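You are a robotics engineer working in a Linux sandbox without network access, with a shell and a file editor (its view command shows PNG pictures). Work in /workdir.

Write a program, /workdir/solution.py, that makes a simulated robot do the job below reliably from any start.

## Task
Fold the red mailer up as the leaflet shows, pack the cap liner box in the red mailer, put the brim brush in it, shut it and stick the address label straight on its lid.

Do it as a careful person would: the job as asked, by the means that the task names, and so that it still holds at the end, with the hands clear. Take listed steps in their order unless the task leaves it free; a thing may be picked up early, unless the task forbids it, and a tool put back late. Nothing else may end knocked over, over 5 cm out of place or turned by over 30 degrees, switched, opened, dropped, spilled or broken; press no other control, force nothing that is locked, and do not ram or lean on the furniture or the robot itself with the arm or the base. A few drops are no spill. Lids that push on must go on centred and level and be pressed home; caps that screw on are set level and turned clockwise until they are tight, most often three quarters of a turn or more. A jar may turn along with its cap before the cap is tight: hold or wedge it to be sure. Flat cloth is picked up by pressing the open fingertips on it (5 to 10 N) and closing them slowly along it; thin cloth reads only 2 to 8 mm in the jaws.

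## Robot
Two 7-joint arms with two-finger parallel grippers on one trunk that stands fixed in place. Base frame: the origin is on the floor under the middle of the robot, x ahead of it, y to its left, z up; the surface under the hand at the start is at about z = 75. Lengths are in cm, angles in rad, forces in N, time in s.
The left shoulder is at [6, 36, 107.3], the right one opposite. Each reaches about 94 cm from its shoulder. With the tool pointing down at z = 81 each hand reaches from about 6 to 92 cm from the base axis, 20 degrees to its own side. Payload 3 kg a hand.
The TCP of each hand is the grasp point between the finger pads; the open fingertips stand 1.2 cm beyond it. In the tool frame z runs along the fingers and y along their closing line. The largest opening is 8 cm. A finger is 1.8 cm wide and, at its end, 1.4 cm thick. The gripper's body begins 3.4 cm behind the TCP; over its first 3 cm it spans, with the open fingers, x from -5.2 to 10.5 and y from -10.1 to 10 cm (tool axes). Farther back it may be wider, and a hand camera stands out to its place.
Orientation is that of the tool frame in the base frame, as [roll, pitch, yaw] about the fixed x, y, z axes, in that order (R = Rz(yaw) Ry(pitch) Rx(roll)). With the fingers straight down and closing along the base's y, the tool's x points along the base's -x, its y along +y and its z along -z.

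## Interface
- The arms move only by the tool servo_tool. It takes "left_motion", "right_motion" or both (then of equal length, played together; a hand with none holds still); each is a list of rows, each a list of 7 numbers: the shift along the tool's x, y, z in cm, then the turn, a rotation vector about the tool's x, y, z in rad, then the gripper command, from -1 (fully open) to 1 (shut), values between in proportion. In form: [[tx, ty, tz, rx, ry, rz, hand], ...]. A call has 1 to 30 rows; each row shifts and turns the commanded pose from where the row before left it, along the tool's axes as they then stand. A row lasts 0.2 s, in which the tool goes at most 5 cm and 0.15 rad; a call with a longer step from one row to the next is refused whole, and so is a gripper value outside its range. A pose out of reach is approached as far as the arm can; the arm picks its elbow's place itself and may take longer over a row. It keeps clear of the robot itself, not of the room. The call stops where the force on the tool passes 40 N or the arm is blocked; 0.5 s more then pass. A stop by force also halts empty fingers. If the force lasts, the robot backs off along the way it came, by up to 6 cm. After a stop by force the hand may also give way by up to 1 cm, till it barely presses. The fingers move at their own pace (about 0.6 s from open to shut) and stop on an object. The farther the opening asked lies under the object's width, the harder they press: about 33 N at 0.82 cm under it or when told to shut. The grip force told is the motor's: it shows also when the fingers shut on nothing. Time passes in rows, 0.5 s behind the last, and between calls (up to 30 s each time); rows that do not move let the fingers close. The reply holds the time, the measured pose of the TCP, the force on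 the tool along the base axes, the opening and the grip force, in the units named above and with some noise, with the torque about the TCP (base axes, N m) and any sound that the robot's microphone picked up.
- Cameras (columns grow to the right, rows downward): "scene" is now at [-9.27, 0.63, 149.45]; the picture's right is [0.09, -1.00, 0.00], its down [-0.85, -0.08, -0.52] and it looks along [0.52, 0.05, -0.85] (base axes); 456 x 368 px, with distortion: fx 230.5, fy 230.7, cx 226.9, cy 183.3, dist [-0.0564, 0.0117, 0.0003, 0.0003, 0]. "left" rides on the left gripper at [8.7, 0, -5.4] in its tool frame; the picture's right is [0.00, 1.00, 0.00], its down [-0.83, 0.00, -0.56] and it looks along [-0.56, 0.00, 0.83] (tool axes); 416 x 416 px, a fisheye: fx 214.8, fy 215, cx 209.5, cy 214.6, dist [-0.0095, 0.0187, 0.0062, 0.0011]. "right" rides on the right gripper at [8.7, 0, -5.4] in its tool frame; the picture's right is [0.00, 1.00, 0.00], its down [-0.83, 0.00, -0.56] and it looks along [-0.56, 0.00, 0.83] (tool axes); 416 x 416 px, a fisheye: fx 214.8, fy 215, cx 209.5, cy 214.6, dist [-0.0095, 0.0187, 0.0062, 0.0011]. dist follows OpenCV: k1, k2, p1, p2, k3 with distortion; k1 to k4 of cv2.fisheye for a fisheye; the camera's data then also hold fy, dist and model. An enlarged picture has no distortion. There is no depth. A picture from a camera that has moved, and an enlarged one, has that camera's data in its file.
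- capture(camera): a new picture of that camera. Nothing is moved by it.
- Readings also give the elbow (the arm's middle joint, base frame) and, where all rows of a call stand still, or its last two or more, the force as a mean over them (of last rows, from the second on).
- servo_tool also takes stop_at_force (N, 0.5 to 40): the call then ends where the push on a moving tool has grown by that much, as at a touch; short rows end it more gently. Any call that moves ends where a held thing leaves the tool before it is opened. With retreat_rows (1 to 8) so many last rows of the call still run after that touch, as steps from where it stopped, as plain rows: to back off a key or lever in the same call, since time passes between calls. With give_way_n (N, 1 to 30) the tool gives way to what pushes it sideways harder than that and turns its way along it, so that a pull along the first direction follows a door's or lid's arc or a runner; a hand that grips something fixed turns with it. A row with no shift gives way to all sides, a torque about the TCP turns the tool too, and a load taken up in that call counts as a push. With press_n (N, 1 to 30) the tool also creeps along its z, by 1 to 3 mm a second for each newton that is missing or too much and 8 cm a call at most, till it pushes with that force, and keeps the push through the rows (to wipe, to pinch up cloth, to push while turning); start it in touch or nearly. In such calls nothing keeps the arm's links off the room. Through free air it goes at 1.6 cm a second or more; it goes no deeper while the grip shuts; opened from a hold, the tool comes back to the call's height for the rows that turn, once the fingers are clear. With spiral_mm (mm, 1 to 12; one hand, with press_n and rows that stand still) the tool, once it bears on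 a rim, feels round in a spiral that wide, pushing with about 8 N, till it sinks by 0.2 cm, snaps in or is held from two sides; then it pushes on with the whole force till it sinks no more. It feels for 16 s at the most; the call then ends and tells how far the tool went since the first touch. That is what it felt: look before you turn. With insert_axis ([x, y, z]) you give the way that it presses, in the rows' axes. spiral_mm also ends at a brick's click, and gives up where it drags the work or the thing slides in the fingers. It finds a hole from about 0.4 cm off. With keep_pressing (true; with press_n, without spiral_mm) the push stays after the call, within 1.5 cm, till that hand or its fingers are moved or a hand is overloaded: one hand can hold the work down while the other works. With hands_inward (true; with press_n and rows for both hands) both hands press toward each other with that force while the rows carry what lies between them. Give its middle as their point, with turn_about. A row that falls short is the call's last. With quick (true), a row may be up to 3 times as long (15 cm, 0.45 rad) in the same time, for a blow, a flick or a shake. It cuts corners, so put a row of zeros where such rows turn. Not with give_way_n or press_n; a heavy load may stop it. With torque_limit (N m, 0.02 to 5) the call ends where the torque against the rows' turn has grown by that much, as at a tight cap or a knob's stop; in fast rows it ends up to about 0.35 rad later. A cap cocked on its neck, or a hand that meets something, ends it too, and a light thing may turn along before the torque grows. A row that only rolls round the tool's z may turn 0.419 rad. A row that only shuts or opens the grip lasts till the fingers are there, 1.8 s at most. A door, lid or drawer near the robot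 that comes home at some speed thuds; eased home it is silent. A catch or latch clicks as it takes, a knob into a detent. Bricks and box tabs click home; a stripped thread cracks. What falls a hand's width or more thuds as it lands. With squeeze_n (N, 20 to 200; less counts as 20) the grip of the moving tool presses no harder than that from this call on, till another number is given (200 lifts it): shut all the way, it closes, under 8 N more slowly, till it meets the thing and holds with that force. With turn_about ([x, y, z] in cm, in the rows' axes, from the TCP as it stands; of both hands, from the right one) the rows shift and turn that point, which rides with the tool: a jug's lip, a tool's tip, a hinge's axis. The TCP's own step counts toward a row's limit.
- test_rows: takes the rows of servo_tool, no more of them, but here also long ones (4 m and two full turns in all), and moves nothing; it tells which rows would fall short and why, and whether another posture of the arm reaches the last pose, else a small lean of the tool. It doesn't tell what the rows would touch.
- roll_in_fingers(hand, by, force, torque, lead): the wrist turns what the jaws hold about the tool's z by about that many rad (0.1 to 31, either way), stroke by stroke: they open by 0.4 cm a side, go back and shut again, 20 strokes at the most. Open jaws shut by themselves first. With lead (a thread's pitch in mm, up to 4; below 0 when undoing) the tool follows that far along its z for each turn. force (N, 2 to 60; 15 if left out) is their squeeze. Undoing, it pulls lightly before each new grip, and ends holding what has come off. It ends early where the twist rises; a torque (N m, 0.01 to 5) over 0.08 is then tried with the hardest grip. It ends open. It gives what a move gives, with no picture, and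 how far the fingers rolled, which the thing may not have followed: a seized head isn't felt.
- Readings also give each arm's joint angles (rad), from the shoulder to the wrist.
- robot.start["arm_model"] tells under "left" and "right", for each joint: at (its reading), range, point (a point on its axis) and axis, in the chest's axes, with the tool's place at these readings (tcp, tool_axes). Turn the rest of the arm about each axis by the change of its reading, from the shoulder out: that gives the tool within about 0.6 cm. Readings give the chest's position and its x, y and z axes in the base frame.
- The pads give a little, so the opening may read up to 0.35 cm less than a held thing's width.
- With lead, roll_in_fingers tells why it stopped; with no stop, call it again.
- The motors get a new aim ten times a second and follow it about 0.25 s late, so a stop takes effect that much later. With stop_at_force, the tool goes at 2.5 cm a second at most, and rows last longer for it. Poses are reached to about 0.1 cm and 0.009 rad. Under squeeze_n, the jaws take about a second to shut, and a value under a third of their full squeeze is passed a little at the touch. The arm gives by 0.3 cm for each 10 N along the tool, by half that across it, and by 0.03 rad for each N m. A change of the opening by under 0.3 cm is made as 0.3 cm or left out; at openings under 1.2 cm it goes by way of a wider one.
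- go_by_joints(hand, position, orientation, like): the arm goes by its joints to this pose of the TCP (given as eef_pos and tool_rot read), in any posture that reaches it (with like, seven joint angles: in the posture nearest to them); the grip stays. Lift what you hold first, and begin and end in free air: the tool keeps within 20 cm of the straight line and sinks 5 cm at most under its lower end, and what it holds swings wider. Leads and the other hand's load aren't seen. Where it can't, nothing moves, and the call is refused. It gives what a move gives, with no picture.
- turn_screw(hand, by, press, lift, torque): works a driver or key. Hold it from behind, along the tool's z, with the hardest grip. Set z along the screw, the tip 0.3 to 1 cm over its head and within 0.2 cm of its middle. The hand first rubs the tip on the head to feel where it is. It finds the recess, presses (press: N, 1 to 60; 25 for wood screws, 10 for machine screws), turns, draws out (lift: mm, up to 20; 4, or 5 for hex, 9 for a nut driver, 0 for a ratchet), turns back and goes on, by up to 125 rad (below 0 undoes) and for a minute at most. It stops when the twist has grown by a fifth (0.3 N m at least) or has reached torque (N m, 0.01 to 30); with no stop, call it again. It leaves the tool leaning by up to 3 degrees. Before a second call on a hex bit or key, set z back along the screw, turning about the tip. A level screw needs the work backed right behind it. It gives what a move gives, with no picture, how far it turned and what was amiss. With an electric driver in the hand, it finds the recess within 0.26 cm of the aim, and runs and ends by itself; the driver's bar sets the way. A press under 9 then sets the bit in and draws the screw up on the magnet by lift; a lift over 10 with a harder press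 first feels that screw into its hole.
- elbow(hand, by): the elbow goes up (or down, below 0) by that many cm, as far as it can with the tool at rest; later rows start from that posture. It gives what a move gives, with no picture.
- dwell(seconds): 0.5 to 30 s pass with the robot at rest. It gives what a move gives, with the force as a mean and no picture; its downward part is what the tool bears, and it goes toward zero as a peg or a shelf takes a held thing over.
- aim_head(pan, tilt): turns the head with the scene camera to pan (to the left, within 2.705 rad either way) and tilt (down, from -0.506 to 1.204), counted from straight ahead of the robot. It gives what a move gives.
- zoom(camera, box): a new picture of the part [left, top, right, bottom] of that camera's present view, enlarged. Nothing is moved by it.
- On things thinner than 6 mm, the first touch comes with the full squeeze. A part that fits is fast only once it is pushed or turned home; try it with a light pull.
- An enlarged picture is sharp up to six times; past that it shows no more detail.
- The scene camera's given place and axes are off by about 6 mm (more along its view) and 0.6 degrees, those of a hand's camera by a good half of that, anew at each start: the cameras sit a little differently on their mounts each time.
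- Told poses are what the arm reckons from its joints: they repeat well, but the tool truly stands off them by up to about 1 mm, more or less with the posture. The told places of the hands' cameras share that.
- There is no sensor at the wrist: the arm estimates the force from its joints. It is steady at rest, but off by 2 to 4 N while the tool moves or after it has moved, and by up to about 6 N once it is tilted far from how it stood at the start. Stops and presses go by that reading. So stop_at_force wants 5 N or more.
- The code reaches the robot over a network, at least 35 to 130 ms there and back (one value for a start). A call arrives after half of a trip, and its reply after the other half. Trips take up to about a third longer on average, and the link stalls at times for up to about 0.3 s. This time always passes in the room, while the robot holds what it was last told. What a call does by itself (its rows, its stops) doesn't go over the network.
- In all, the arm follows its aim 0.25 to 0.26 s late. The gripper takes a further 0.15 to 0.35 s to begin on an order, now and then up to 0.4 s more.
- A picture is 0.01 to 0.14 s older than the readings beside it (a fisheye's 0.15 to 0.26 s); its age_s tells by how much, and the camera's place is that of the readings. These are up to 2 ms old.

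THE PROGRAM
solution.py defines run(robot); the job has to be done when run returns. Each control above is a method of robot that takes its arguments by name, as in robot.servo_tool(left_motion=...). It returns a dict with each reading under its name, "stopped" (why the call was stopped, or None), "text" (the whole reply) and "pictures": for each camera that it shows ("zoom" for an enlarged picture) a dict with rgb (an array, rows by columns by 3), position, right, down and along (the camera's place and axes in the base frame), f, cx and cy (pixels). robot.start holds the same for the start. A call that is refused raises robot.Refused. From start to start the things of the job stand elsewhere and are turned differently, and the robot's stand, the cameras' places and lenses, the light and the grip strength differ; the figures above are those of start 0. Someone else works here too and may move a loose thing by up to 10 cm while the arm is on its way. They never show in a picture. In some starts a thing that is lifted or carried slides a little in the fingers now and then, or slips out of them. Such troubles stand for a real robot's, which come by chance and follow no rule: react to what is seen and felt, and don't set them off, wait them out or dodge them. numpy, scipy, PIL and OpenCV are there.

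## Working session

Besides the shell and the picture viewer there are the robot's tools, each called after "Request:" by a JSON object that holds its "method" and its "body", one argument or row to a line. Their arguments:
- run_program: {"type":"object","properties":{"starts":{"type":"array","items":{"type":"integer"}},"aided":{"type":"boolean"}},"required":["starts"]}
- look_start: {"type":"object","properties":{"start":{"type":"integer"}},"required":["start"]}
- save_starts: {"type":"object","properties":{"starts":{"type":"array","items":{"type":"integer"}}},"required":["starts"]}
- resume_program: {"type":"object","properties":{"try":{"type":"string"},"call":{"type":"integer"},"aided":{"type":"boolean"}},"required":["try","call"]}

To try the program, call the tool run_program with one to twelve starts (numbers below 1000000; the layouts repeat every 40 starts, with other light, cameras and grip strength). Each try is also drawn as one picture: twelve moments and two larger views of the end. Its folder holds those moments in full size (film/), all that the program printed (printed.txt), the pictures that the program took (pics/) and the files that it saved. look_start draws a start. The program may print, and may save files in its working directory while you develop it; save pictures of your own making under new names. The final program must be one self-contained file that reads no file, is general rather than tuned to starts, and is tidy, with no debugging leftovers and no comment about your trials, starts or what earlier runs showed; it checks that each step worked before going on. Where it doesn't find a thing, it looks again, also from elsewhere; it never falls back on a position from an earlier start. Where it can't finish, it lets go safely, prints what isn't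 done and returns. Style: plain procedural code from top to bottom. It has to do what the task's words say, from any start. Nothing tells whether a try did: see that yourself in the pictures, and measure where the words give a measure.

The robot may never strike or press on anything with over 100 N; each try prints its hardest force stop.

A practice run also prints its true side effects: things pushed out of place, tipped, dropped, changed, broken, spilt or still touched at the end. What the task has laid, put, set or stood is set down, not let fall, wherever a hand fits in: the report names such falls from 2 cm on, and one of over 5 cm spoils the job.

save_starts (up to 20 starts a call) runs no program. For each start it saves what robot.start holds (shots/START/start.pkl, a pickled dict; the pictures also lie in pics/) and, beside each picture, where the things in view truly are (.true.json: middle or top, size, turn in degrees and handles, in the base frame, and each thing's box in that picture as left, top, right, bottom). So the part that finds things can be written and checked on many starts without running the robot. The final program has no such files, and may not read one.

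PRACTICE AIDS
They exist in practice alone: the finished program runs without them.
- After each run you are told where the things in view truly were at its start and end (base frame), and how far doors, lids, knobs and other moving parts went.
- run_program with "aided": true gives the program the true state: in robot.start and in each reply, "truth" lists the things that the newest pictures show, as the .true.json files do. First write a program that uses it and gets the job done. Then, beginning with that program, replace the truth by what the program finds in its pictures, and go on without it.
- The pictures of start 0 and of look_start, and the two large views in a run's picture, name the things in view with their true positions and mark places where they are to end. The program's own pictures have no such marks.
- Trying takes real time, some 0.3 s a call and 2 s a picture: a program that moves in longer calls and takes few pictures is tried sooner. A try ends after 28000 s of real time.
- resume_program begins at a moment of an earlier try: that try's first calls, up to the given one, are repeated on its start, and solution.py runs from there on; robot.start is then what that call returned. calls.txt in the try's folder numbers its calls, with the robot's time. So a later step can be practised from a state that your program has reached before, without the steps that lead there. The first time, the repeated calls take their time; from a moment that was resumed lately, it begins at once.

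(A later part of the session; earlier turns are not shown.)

```bash
cd /workdir; ./sm 118 12; grep -h -E "DROPPED|^plan|^press " runs/118*/log.txt | cut -c1-100; grep -h -B1 "^\[cage" runs/118*/log.txt | cut -c1-150 | grep -v '^--'
```

```text
== 118_start204 616 1069.5 s looks<.8: #238 q0.79 
SETBACK #208 induced erect_left:1382 < carry_out:1919
SETBACK #289 induced erect_right:1396 < carry_out:1919
SETBACK #421 the liner has slipped out check_load:154 < place:2100 < pack:1737 < <lambda>:1899
SETBACK #460 the liner has been moved pick:1685 < pack:1736 < <lambda>:1899 < carry_out:1919
SETBACK #548 the brush has slipped out check_load:154 < place:2100 < pack:1737 < <lambda>:1900
  la.82 li.85 br.82 li.82 li.84 Pli0.47 0.12 0.27 li.28 li.30 li.64 br.20 li.36 Pli0.44 0.16 0.29 li.81 br.46 li.71 br.70 li.77 li.75 Pli0.87 0.11 0.88 br.84 br.86 br.83 Pbr0.87 0.12 0.89 br.37  press:2
liner [-0.10,0.70,2.00] 2.0 brush [0.00,0.40,3.80] 0.0 label [34.80,12.80,8.30] 0.0 F=90 B=89 lid=-55 tuck=52 Lw=91 Lf=89 Lb=8 
== 118_start211 574 1014.3 s looks<.8: #187 q0.76 #213 q0.79 
SETBACK #190 induced erect_left:1382 < carry_out:1919
SETBACK #274 induced erect_right:1396 < carry_out:1919
SETBACK #405 the liner has slipped out check_load:154 < place:2100 < pack:1737 < <lambda>:1899
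SETBACK #506 the brush has slipped out check_load:154 < place:2100 < pack:1737 < <lambda>:1900
  la.82 li.86 br.87 li.82 li.85 Pli0.38 0.23 0.23 li.23 li.28 li.57 li.68 br.87 li.69 br.86 li.81 li.82 Pli0.86 0.12 0.82 br.88 br.87 br.84 Pbr0.86 0.13 0.83 br.37 br.36 br.31 br.84  press:2
liner [-0.20,0.90,2.00] 3.0 brush [0.00,0.40,3.80] 1.0 label [33.60,22.90,8.30] 4.0 F=90 B=90 lid=-55 tuck=52 Lw=91 Lf=89 Lb=8 
== 118_start217 636 1117.2 s looks<.8: 
SETBACK #219 induced erect_left:1382 < carry_out:1919
SETBACK #303 induced erect_right:1396 < carry_out:1919
SETBACK #433 the liner has slipped out check_load:154 < place:2100 < pack:1737 < <lambda>:1899
SETBACK #533 the brush has slipped out check_load:154 < place:2100 < pack:1737 < <lambda>:1900
SETBACK #579 the brush has been moved pick:1685 < pack:1736 < <lambda>:1900 < carry_out:1919
  la.86 li.83 br.87 li.82 li.86 Pli0.45 0.04 0.35 li.29 li.30 li.33 li.71 br.86 li.72 br.82 li.85 li.83 Pli0.87 0.11 0.91 br.87 br.88 br.87 Pbr0.87 0.11 0.91 br.35 br.38 br.35 br.84  press:2
liner [-0.20,0.80,2.00] 4.0 brush [-0.10,0.20,3.80] 179.0 label [35.00,15.90,8.30] -1.0 F=90 B=90 lid=-55 tuck=51 Lw=90 Lf=89 Lb=8 
== 118_start226 606 1017.9 s looks<.8: #237 q0.79 #249 q0.79 
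SETBACK #207 induced erect_left:1382 < carry_out:1919
SETBACK #291 induced erect_right:1396 < carry_out:1919
SETBACK #422 the liner has slipped out check_load:154 < place:2100 < pack:1737 < <lambda>:1899
SETBACK #468 the liner has been moved pick:1685 < pack:1736 < <lambda>:1899 < carry_out:1919
SETBACK #553 the brush has slipped out check_load:154 < move:210 < go:218 < jaws:222
  la.81 li.84 br.87 li.81 li.84 Pli0.41 0.19 0.24 li.30 li.30 li.43 li.66 br.87 li.77 li.64 Pli0.42 0.22 0.23 li.65 br.87 li.65 br.74 li.83 li.82 Pli0.84 0.16 0.77 br.87 br.87 br.84  press:2
liner [-0.79,0.51,2.00] 3.0 brush [-0.20,0.20,3.80] -0.0 label [33.59,21.92,8.30] 5.0 F=90 B=89 lid=-56 tuck=52 Lw=92 Lf=89 Lb=8 
== 118_start238 717 1242.4 s looks<.8: 
SETBACK #222 induced erect_left:1382 < carry_out:1919
SETBACK #306 induced erect_right:1396 < carry_out:1919
SETBACK #436 the liner has slipped out check_load:154 < place:2100 < pack:1737 < <lambda>:1899
SETBACK #541 the brush has slipped out check_load:154 < place:2100 < pack:1737 < <lambda>:1900
SETBACK #614 the brush is not in the mailer pack:1738 < <lambda>:1900 < carry_out:1919
SETBACK #660 the brush has been moved pick:1685 < pack:1736 < <lambda>:1900 < carry_out:1919
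  STOP 706 stopped in row 3 (right hand): the force on the tool changed by as much as was asked; the commanded pose now l
  la.83 li.87 br.84 li.82 li.85 Pli0.4 0.23 0.23 li.35 li.34 li.40 li.68 br.85 li.61 li.64 br.85 li.73 li.73 Pli0.87 0.14 0.81 br.86 br.85 br.78 Pbr0.87 0.14 0.81 br.36 br.43 br.39  press:2
liner [-0.37,1.81,2.00] 6.0 brush [-0.54,3.21,3.80] -0.0 label [35.78,15.48,8.30] -3.0 F=90 B=89 lid=-55 tuck=52 Lw=91 Lf=89 Lb=8 
== 118_start240 693 1227.6 s looks<.8: 
SETBACK #221 induced erect_left:1382 < carry_out:1919
SETBACK #306 induced erect_right:1396 < carry_out:1919
SETBACK #436 the liner has slipped out check_load:154 < place:2100 < pack:1737 < <lambda>:1899
SETBACK #497 the liner has slipped out check_load:154 < move:210 < go:218 < jaws:222
SETBACK #586 the brush has slipped out check_load:154 < place:2100 < pack:1737 < <lambda>:1900
SETBACK #637 the brush has slipped out check_load:154 < move:210 < go:218 < jaws:222
  la.84 li.87 br.85 li.82 li.85 Pli0.4 0.22 0.27 li.35 li.39 li.61 li.75 br.85 li.71 br.46 li.68 li.63 Pli0.4 0.19 0.27 li.71 br.86 li.71 br.44 li.67 li.62 Pli0.8 0.18 0.78 br.87  press:2
liner [0.69,0.61,2.00] -1.0 brush [-0.51,0.29,3.80] -2.0 label [34.23,16.00,8.30] 5.0 F=90 B=89 lid=-56 tuck=52 Lw=90 Lf=89 Lb=8 
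04:16:52
plan liner -0.84 left 0.49
DROPPED liner [-10.5,-11.6,-5.6] 5 5
plan liner -1.07 right 0.52
plan liner -4.64 right -0.69
press liner [-7.0,0.1,0.0] [(0, 'right', np.float64(1.5))] [0.42,0.03,-0.91]
plan liner -0.75 left 0.32
plan brush -0.04 left 4.19
DROPPED brush [-10.7,-19.2,-5.6] -24 6
plan brush -0.28 left 0.91
plan liner -1.05 left 0.44
DROPPED liner [-9.2,-12.3,-5.4] 5 6
plan liner -6.71 left -1.26
press liner [8.7,3.7,0.0] [(0, 'left', np.float64(1.16))] [-0.03,0.17,-0.98]
plan liner -1.39 left 0.27
plan brush -0.17 left 4.15
DROPPED brush [-8.9,-19.7,-5.2] 29 8
plan brush -1.3 left 0.11
plan liner -0.97 left 0.52
DROPPED liner [-10.8,-13.2,-5.6] 19 5
plan liner -2.77 right -0.25
press liner [-7.0,0.2,0.0] [(0, 'right', np.float64(1.55))] [0.40,0.13,-0.91]
plan liner 0.18 left 1.25
plan brush -0.14 right 4.19
DROPPED brush [-10.8,-19.5,-5.6] -36 6
plan brush -0.68 left 0.67
plan brush -0.07 left 2.29
plan liner -0.91 left 0.6
DROPPED liner [-10.7,-10.1,-5.6] -19 5
plan liner -0.69 left 0.91
plan liner -2.26 left -0.09
press liner [3.0,0.3,0.0] [(0, 'left', np.float64(1.02))] [0.16,-0.08,-0.98]
plan liner -0.46 left 1.41
plan brush -0.22 left 4.13
plan brush -0.22 left 3.9
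plan liner -0.98 left 0.49
DROPPED liner [-10.8,-11.2,-5.6] -22 5
plan liner -2.93 right -0.28
press liner [5.0,-0.2,0.0] [(0, 'right', np.float64(1.56))] [0.16,-0.07,-0.98]
plan liner -0.3 left 1.28
plan brush -0.15 right 4.07
DROPPED brush [-8.8,-18.1,-3.8] -24 112
plan brush -3.33 left -0.41
press brush [-0.9,3.0,0.0] [(0, 'right', np.float64(1.58))] [0.20,0.37,-0.91]
plan brush -0.31 left 1.03
plan brush -0.25 right 1.35
plan brush -0.15 right 9.05
plan liner -0.95 left 0.45
DROPPED liner [-10.7,-12.6,-5.6] -15 5
plan liner -3.41 right -0.39
press liner [-6.3,5.7,0.0] [(0, 'right', np.float64(1.54))] [0.03,0.17,-0.98]
plan liner -0.95 right 0.6
plan liner -1.6 right 0.06
press liner [-1.2,2.9,0.0] [(0, 'right', np.float64(3.14))] [0.06,0.16,-0.98]
plan liner -0.15 right 1.7
plan brush -0.13 left 4.15
DROPPED brush [-10.5,-18.7,-5.5] -8 6
plan brush 0.04 left 1.41
plan brush 0.05 left 1.24
  look #205 q0.85 e[0.1,0.0]0 Rf=87(-9) 
[cage] #208 L[-7.2,-1.2,3.3] f[-1,-0,5] w2.74 d[0.01,-0.06]-0.0 Lf=89 Lb=90 Lo=89 Lt=96 Li=54 
  look #252 q0.82 e[0.1,0.0]-1 lid=1(-5) Lt=52(+37) Li=25(+67) Rf=87(-10) 
[cage] #255 L[-7.1,-1.1,3.4] f[-0,-2,6] w2.53 d[0.11,-0.02]0.5 Lf=90 Lb=90 Lo=90 Lt=92 Li=60 
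  look #286 q0.90 e[-0.1,0.1]1 Rf=86(-10) 
[cage] #289 R[7.2,-1.2,3.4] f[3,-1,6] w2.74 d[0.07,0.26]-0.5 B=89 tuck=-1 Rf=89 Rb=89 Ro=89 Rt=98 Ri=50 
  look #323 q0.81 e[0.1,0.1]0 Rf=87(-13) Rb=85(-18) Rt=54(+17) Ri=23(-20) 
[cage] #326 R[7.0,-1.1,3.3] f[2,-2,4] w2.75 d[-0.02,0.20]-0.3 Rf=90 Rb=90 Ro=90 Rt=99 Ri=49 
  look #187 q0.76 e[0.0,0.0]-0 Rf=88(-11) 
[cage] #190 L[-7.2,-1.2,3.4] f[-2,-0,4] w2.75 d[0.04,-0.05]0.2 Lf=90 Lb=92 Lo=90 Lt=97 Li=51 
  look #237 q0.83 e[0.1,-0.0]-1 tuck=16(-11) Lt=52(+38) Li=23(+70) Rw=0(+8) Rf=88(-13) 
[cage] #240 L[-7.1,-1.1,3.3] f[-1,-0,5] w2.6 d[0.07,-0.09]0.9 lid=4 Lf=90 Lb=90 Lo=90 Lt=96 Li=55 
  look #271 q0.87 e[0.1,0.2]-0 Rf=88(-14) 
[cage] #274 R[7.2,-1.1,3.4] f[2,-1,4] w2.8 d[0.05,0.24]0.5 B=89 tuck=-0 Rf=89 Rb=89 Ro=89 Rt=98 Ri=50 
  look #308 q0.89 e[0.2,0.2]-0 Rf=88(-19) Rb=85(-10) Rt=54(+17) Ri=23(-22) 
[cage] #311 R[7.2,-1.2,3.4] f[1,-2,5] w2.58 d[-0.03,0.04]0.0 Rf=90 Rb=90 Ro=90 Rt=99 Ri=50 
  look #216 q0.81 e[-0.0,0.0]-0 Rf=88(-12) Rb=83(-9) 
[cage] #219 L[-7.2,-1.2,3.3] f[-3,0,3] w2.6 d[0.02,-0.09]0.2 Lb=90 Lo=90 Lt=98 Li=54 
  look #266 q0.86 e[-0.0,-0.0]-1 Lt=53(+38) Li=25(+67) Rf=88(-14) Rb=83(-9) 
[cage] #269 L[-7.1,-1.2,3.3] f[-2,0,2] w2.51 d[0.06,0.02]0.5 Lb=90 Lo=90 Lt=98 Li=55 
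  look #300 q0.92 e[-0.1,0.1]0 Rf=88(-14) 
[cage] #303 R[7.2,-1.2,3.3] f[2,-2,3] w2.54 d[-0.06,0.45]-0.2 B=90 tuck=-1 Rb=89 Ro=90 Rt=99 Ri=54 
  look #337 q0.92 e[-0.1,0.2]0 Rf=89(-14) Rt=54(+16) Ri=25(-20) 
[cage] #340 R[7.2,-1.2,3.3] f[2,-0,3] w2.67 d[0.08,0.10]-0.3 Rf=90 Rb=90 Ro=90 Rt=99 Ri=51 
  look #204 q0.89 e[0.0,-0.1]-0 
[cage] #207 L[-7.2,-1.1,3.4] f[-2,1,6] w2.75 d[-0.07,-0.14]0.0 Lf=90 Lb=93 Lo=90 Lt=97 Li=51 
  look #254 q0.86 e[0.1,-0.1]-0 tuck=13(-11) Lt=53(+38) Li=24(+69) 
[cage] #257 L[-7.1,-1.1,3.3] f[1,2,4] w2.75 d[0.01,-0.06]-0.8 lid=3 Lf=90 Lb=90 Lo=90 Lt=96 Li=54 
  look #288 q0.95 e[0.1,0.1]-0 Rf=86(-10) 
[cage] #291 R[7.2,-1.2,3.3] f[2,1,6] w2.56 d[-0.01,0.23]0.1 B=89 lid=2 tuck=-1 Rf=90 Rb=90 Ro=90 Rt=99 Ri=52 
  look #325 q0.92 e[0.1,0.0]1 Rf=86(-10) Rt=54(+17) Ri=24(-19) 
[cage] #328 R[7.0,-1.1,3.3] f[1,-1,4] w2.73 d[-0.06,0.01]-0.5 Rf=90 Rb=90 Ro=90 Rt=99 Ri=49 
  look #219 q0.83 e[-0.0,-0.1]-0 Rf=88(-13) Rb=82(-8) 
[cage] #222 L[-7.2,-1.2,3.4] f[-3,0,4] w2.73 d[-0.08,-0.05]0.3 Lf=90 Lb=92 Lo=90 Lt=97 Li=51 
  look #269 q0.87 e[-0.0,-0.1]-1 tuck=14(-12) Lt=52(+38) Li=23(+69) Rf=88(-15) Rb=82(-8) 
[cage] #272 L[-7.1,-1.1,3.4] f[-1,1,3] w2.52 d[0.04,0.05]-0.1 lid=4 Lf=90 Lb=90 Lo=90 Lt=97 Li=55 
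  look #303 q0.95 e[0.1,0.2]-0 Rf=88(-13) 
[cage] #306 R[7.2,-1.2,3.3] f[2,0,4] w2.71 d[-0.01,0.31]0.2 lid=3 tuck=-1 Rb=90 Ro=90 Rt=99 Ri=50 
  look #340 q0.91 e[0.1,0.1]0 Rf=88(-22) Rb=85(-10) 
[cage] #343 R[7.1,-1.1,3.4] f[-0,2,3] w2.52 d[-0.11,0.04]-0.1 Rf=91 Rb=90 Ro=90 Rt=99 Ri=52 
  look #218 q0.85 e[-0.1,-0.1]-0 tuck=12(-10) Rf=88(-15) Rb=84(-10) 
[cage] #221 L[-7.2,-1.1,3.3] f[-2,-1,3] w2.76 d[-0.08,-0.00]0.2 lid=3 Lb=92 Lo=90 Lt=98 Li=50 
  look #268 q0.85 e[-0.1,-0.1]-1 tuck=18(-12) Lt=54(+37) Li=23(+70) Rf=88(-16) 
[cage] #271 L[-7.2,-1.1,3.4] f[-1,-0,4] w2.55 d[-0.02,0.10]0.5 Lf=90 Lb=90 Lo=90 Lt=97 Li=55 
  look #303 q0.91 e[0.0,0.2]-0 Rf=88(-16) 
[cage] #306 R[7.3,-1.1,3.4] f[3,-2,7] w2.76 d[0.14,0.28]0.4 tuck=2 Rf=90 Rb=90 Ro=90 Rt=99 Ri=47 
  look #340 q0.88 e[0.0,0.2]-1 Rf=88(-19) Rt=54(+18) Ri=22(-21) 
[cage] #343 R[7.2,-1.1,3.5] f[1,-2,4] w2.55 d[-0.04,0.07]-0.5 Rf=91 Rb=91 Ro=90 Rt=99 Ri=50 
```

```bash
cd /workdir/src; wc -l *.py; cat mkfinal; cat mk; cat b_find.py
```

```text
   277 a_core.py
   227 b_find.py
   399 b_see.py
   647 c_fold.py
   393 d_pack.py
   108 dry.py
    70 y_truth.py
   137 z_dev.py
  2258 total
#!/bin/bash
cd /workdir/src; cat a_core.py b_see.py b_find.py c_fold.py d_pack.py | grep -v '#dev$' > ../solution.py; python -m py_compile ../solution.py; python ../dev/names.py ../solution.py; wc ../solution.py
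#!/bin/bash
cd /workdir/src; cat a_core.py b_see.py b_find.py c_fold.py d_pack.py z_dev.py "$@" > ../solution.py; python -m py_compile ../solution.py


# ---------------------------------------------------------------- the other things

WHITE, BLUE, DARK, WOOD, BARS = (95, 95, 90), (20, 32, 70), (26, 21, 19), (74, 54, 32), (66, 66, 66)
BOARD, TABLETOP, RED, FEEDER, BRUSH_BACK = (74, 67, 54), (68, 66, 72), (50, 18, 16), (31, 33, 36), (69, 54, 38)
HUES = np.float32([[0.58, 0.58, 0.58], [1.8, 0, -1.8], [-0.8, 1.6, -0.8]]).T  # brightness, and colour with more weight


def block(length, width, top, bottom, colour, x=0.0, y=0.0):
    """A block as layers (x0, x1, y0, y1, depth under the thing's top, colour), the lowest first."""
    depths = np.linspace(bottom, top, int(np.ceil((bottom - top) / 0.3)) + 1)
    return [(x - length / 2, x + length / 2, y - width / 2, y + width / 2, depth, colour) for depth in depths]


# The ways in which each thing can lie, the usual one first: its size, its layers and how much brightness counts.
LIES = {
    "liner": [((10.5, 4.5, 1.7), block(10.5, 4.5, 0, 1.7, BLUE) + block(8.3, 4.5, 0, 0, WHITE, x=1.1), 1),
              ((10.5, 4.5, 1.7), block(10.5, 4.5, 0, 1.7, BLUE), 1)],
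    "brush": [((9, 3.2, 1.8), block(8.8, 3.1, 1.0, 1.8, WOOD) + block(7.8, 2.3, 0, 1.0, DARK), 1),
              ((9, 3.2, 1.8), block(7.8, 2.3, 0.8, 1.8, DARK) + block(8.6, 3.1, 0, 0.8, BRUSH_BACK), 0.25),
              ((9, 1.8, 3.2), block(7.8, 1.0, 0.4, 2.8, DARK, y=0.4) + block(8.8, 0.8, 0, 3.2, WOOD, y=-0.5), 1)],
}
LABEL = ((6, 8.5, 0), block(6, 8.5, 0, 0, WHITE) + block(4.2, 1.9, 0, 0, BARS, y=-2.45), 1)
LABEL_CORNER = ((4, 4, 0), block(6, 8.5, 0, 0, WHITE, x=1.5, y=-2.75), 1)  # the far left one
LABEL_ON_FEEDER = (LABEL[0], block(12, 11.8, 0.5, 7.5, FEEDER, y=4) + block(10, 0.8, 0.1, 0.1, BARS, y=-1.5) + LABEL[1], 1)


def painted(layers, spots, slope):
    """The colours seen at spots in the plane of a thing's top, by rays that run on by slope for each cm down; 0 for the ground."""
    colours = np.zeros((len(spots), 3), np.float32)
    for x0, x1, y0, y1, depth, colour in layers:
        x, y = (spots + depth * slope).T
        colours[(x0 < x) & (x < x1) & (y0 < y) & (y < y1)] = colour
    return colours


def likeness(views, lie, ground, places, yaw, pitch):
    """How like the thing (from -1 to 1) the pictures are if its top is at each of the places.

    ground is the colour of what it lies on, or a picture of that.
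    """
    (length, width, _), layers, brightness = lie
    xs, ys = (np.arange(pitch / 2, size / 2 + max(0.4 * width, 1.3), pitch) for size in (length, width))
    spots = np.array([(x, y) for x in np.r_[-xs, xs] for y in np.r_[-ys, ys]])
    axes = spin([0, 0, 1], yaw)[:, :2]
    points = places[:, None] + spots @ axes.T
    total, weight = 0, 0
    for view in views:
        ray = places.mean(0) - view["frame"][:3, 3]
        pixels = project(view, points)
        clear = 1 - sample(view["blind"], pixels, 1)[..., None]
        beneath = sample(ground, pixels, 1) if np.ndim(ground) == 3 else np.float32(ground)
        own = painted(layers, spots, ray @ axes / abs(ray[2]))
        parts = []
        for colours in (sample(view["rgb"], pixels), np.where(own > 0, own, beneath)):
            shades = np.sqrt(colours / beneath)
            mean = ((clear * shades).sum(1, keepdims=True) + 1e-3) / (clear.sum(1, keepdims=True) + 1e-3)
            parts.append(clear * (shades / mean - 1) @ (HUES * np.float32([brightness, 1, 1])))
        both, seen, meant = (np.einsum("ijk,ijk->i", parts[a], parts[b]) for a, b in ((0, 1), (0, 0), (1, 1)))
        share = clear.mean((1, 2)) ** 3
        total, weight = total + share * 2 * both / (seen + meant + 1e-6), weight + share
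    return total / np.maximum(weight, 0.5)


def match(views, lie, ground, near, reach, turn):
    """The best pose of a thing's top in the plane of the pose near, within reach and turn of it, and its likeness."""
    views = [dict(view, frame=np.linalg.inv(near) @ view["frame"]) for view in views]
    guesses, coarse = [(0, np.zeros(3), 0)], max(lie[0][1] / 6, 0.8)
    for step, twist, pitch, kept in ((coarse, 10, coarse, 8), (0.4, 4, 0.6, 1), (0.12, 1.5, 0.25, 1), (0.04, 0.5, 0.2, 1)):
        steps, turns = (size * np.arange(-(span // size), span // size + 1) for span, size in ((reach, step), (turn, twist)))
        trials = []
        for _, place, yaw in guesses:
            places = place + np.array([(x, y, 0) for x in steps for y in steps])
            for angle in yaw + turns:
                scores = likeness(views, lie, ground, places, angle, pitch)
                trials.append((scores.max(), places[scores.argmax()], angle))
        guesses, reach, turn = sorted(trials, key=lambda trial: -trial[0])[:kept], 1.1 * step, 0.9 * twist
    score, place, yaw = guesses[0]
    return near @ pose(place, spin([0, 0, 1], yaw)), score


def square_to_corner(view, T):
    """Fits the pose T of LABEL_CORNER closely to the two edges of the paper."""
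    across = np.linspace(-0.4, 0.4, 33)
    spots = np.array([(x, 1.5, 0) for x in np.linspace(-1, 2.4, 10)] + [(-1.5, y, 0) for y in np.linspace(-1.2, 1, 7)])
    normals = np.array([(0, 1, 0)] * 10 + [(-1, 0, 0)] * 7)
    effect = np.column_stack([normals[:, :2], np.cross(spots, normals)[:, 2]])
    for _ in range(3):
        green = sample(view["rgb"], project(view, apply(T, spots[:, None] + across[:, None] * normals[:, None])))[..., 1]
        fall = (green[:, :-2] - green[:, 2:]).clip(1e-3) ** 2
        (x, y, turn), *_ = np.linalg.lstsq(effect * fall.sum(1, keepdims=True), fall @ across[1:-1], rcond=None)
        T = T @ pose([x, y, 0], spin([0, 0, 1], np.degrees(turn)))
    return T


def on_board(T):
    return (np.abs(apply(np.linalg.inv(S["feeder"] @ pose([0, -5.5, 0])), T[:3, 3])[:2]) < (7.5, 16.5)).all()


def without_neighbours(view):
    """The view with the mailer left out, and with the feeder and its label counting for little."""
    red = cv2.dilate(cv2.erode(view["red"], np.ones((3, 3))), np.ones((11, 11)))
    feeder = np.zeros_like(red)
    for x, ys, zs in ((6, (-1.9, 9.9), (-7.5, 0)), (3, (-4.25, 4.25), (0, 0.4))):
        pixels = project(view, apply(S["feeder"], list(product(np.linspace(-x, x, 5), ys, zs))))
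        cv2.fillConvexPoly(feeder, cv2.convexHull(np.int32(pixels.clip(-2000, 2000))), 0.7)
    return dict(view, blind=np.maximum.reduce([view["blind"], red, feeder]))


def bare_ground(view):
    """What a view would show of the table and the board with nothing on them."""
    edge = rim(oblong(-7.5, 7.5, -22, 11))[0]
    board = silhouette(view, [apply(S["feeder"], edge - [0, 0, depth]) for depth in (7.5, 8.3)])
    return cv2.GaussianBlur(np.float32([TABLETOP, BOARD])[board], (0, 0), 1.2)


def find(name, view, reach, turn=180):
    """Finds the liner box or the brush near where it was, however it lies, on the board or on the table."""
    best, view, ground = (0, None, None), without_neighbours(view), bare_ground(view)
    for lie in LIES[name]:
        if best[0] < 0.78:
            T, size = S[name], lie[0]
            for span in ((reach, turn), (1, 0)):
                guess = level(*T[:2, 3], yaw_of(T), TABLE + 0.8 * on_board(T) + size[2])
                T, score = match([view], lie, ground, guess, *span)
            say("   match", name, size, round(score, 2), on_board(T))  #dev
            if score > best[0]:
                best = (score, T, size)
    found(name, *best[:2])  #dev
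    if best[0] > 0.63:
        S[name], S["size"][name] = best[1:]
    return best[0] > 0.63


def still_there(name, view, if_unseen):
    """Whether a view shows the thing where it was, as far as that matters for a grip across its width."""
    view, ground = without_neighbours(view), bare_ground(view)
    fits = [match([view], lie, ground, S[name], 7, 20) for lie in LIES[name] if lie[0] == S["size"][name]]
    T, score = max(fits, key=lambda fit: fit[1])
    found(name, score, T)  #dev
    change = np.linalg.inv(S[name]) @ T
    return abs(change[0, 3]) < 1.6 and abs(change[1, 3]) < 1.3 and abs(yaw_of(change)) < 12 if score > 0.45 else if_unseen


def find_label(views, reach, turn=180):
    """Finds the label on its feeder, and by it the board that the feeder stands on."""
    T, score = match(views, LABEL_ON_FEEDER, BOARD, raised(S["feeder"], 0.18), reach, turn)
    found("label", score, T)  #dev
    if score > 0.63:
        S["feeder"] = raised(T, -0.18)
    return score > 0.63


def aside(hand):
    """A place from which a hand leaves the mailer and the board to the other one."""
    if hand == "left":
        return within_reach(hand, tool(S["mailer"][:3, 3] + [-4, 31, 26], DOWN, [1, 0, 0], np.eye(4)))
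    return tool([S["edge"] + 4, S["board"] - 42, TABLE + 28], DOWN, [-1, 0, 0], np.eye(4))


def overlook(hand, place, height):
    """Looks straight down on a place with a hand's camera."""
    go(OTHER[hand], (aside(OTHER[hand]), 8))
    T = tool([place[0], place[1] + 5 * SIGN[hand], TABLE + height], DOWN, [-SIGN[hand], 0, 0], np.eye(4))
    travel(hand, within_reach(hand, T), 8, 0)
    wait(0.5)
    return hand_view(hand)


def seek(name):
    """Looks for a thing where it was last, then around that place, then all along the table. Returns the view that shows it."""
    key, mailer = "feeder" if name == "label" else name, S["mailer"][1, 3]
    last = S[key][:3, 3]
    places = [last, last + [-8, 0, 0], last + [8, 0, 0]] + [[S["edge"] + 13, mailer + y, last[2]] for y in (-34, -16, 2, 20)]
    for number, place in enumerate(places):
        height, reach = (32, 20) if number else (24, 12)
        view = overlook("left" if place[1] > mailer + 4 else "right", place, height)
        S[key] = pose(place, S[key][:3, :3])
        if find_label([view, scene_view(place, 20)], reach) if name == "label" else find(name, view, reach):
            return view
    raise Unfinished(f"the {name} cannot be found")


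def table_edge(views):
    """The x at which most views show a long straight edge across the table's plane."""
    xs = np.arange(25, 60, 0.1)
    points = np.stack(np.meshgrid(xs, S["mailer"][1, 3] + np.arange(-40, 30.0), TABLE, indexing="ij"), -1)[:, :, 0]
    strength = np.zeros(len(xs) - 6)
    for view in views:
        pixels = project(view, points)
        shades = np.sqrt(sample(view["rgb"], pixels))
        shades[sample(np.maximum(view["blind"], view["red"]), pixels, 1) > 0] = np.nan
        rise = np.ma.masked_invalid(shades[6:] - shades[:-6])
        strength += np.sqrt(np.linalg.norm(np.ma.median(rise, 1).filled(0), axis=1)) * np.minimum(rise[..., 0].count(1) / 40, 1)
    return xs[3 + cv2.GaussianBlur(strength, (0, 0), 1.5).argmax()]


def survey():
    """Finds the flat blank and fits the cameras' mounts on it, then the table's edge and the other things."""
    start = S["robot"].start["pictures"]
    S.update(mailer=level(58, 15, 0), fold=dict.fromkeys(HINGES, 0.0), size={})
    S["scene"] = prepare("scene", start["scene"])
    views = [S["scene"], *(prepare(hand, start[hand]) for hand in HANDS)]
    for _ in range(3):
        weigh_pixels(views, believed())
        S["mailer"] = unpack(search_pose(views, believed(), 27, 180))[0]
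        S["correction"] = dict.fromkeys(S["correction"], np.eye(4))
        views = view_from_around(0) + view_from_around(1)[:2] + view_from_around(2)[:2]
        state, share = fit_edges(views, believed(), believed(), calibrate=True)
        seen(views, state, share)  #dev
        if share > 0.88:
            break
        views = mailer_views()
    else:
        raise Unfinished("the flat mailer cannot be found")
    S["mailer"] = unpack(state)[0]
    S["edge"] = table_edge([dict(view, frame=view["frame"] @ S["correction"][view["camera"]]) for view in views])

    S["feeder"] = level(S["edge"] + 21, S["mailer"][1, 3] - 38, 0, TABLE + 8.3)
    seek("label")
    corners = apply(S["feeder"], [(x, y, 0) for x in (-7.5, 7.5) for y in (-22, 11)])
    left = corners[np.argsort(-corners[:, 1])[:2]]
    S["board"] = np.interp([S["edge"] + 1, S["edge"] + 19], *left[np.argsort(left[:, 0])].T[:2]).max()
    for name, ahead in (("liner", 11), ("brush", 18.4)):
        S[name], S["size"][name] = S["feeder"] @ pose([0, -ahead, -5.8]), LIES[name][0][0]
    say("edge", round(S["edge"], 2), "board", round(S["board"], 1))  #dev
```

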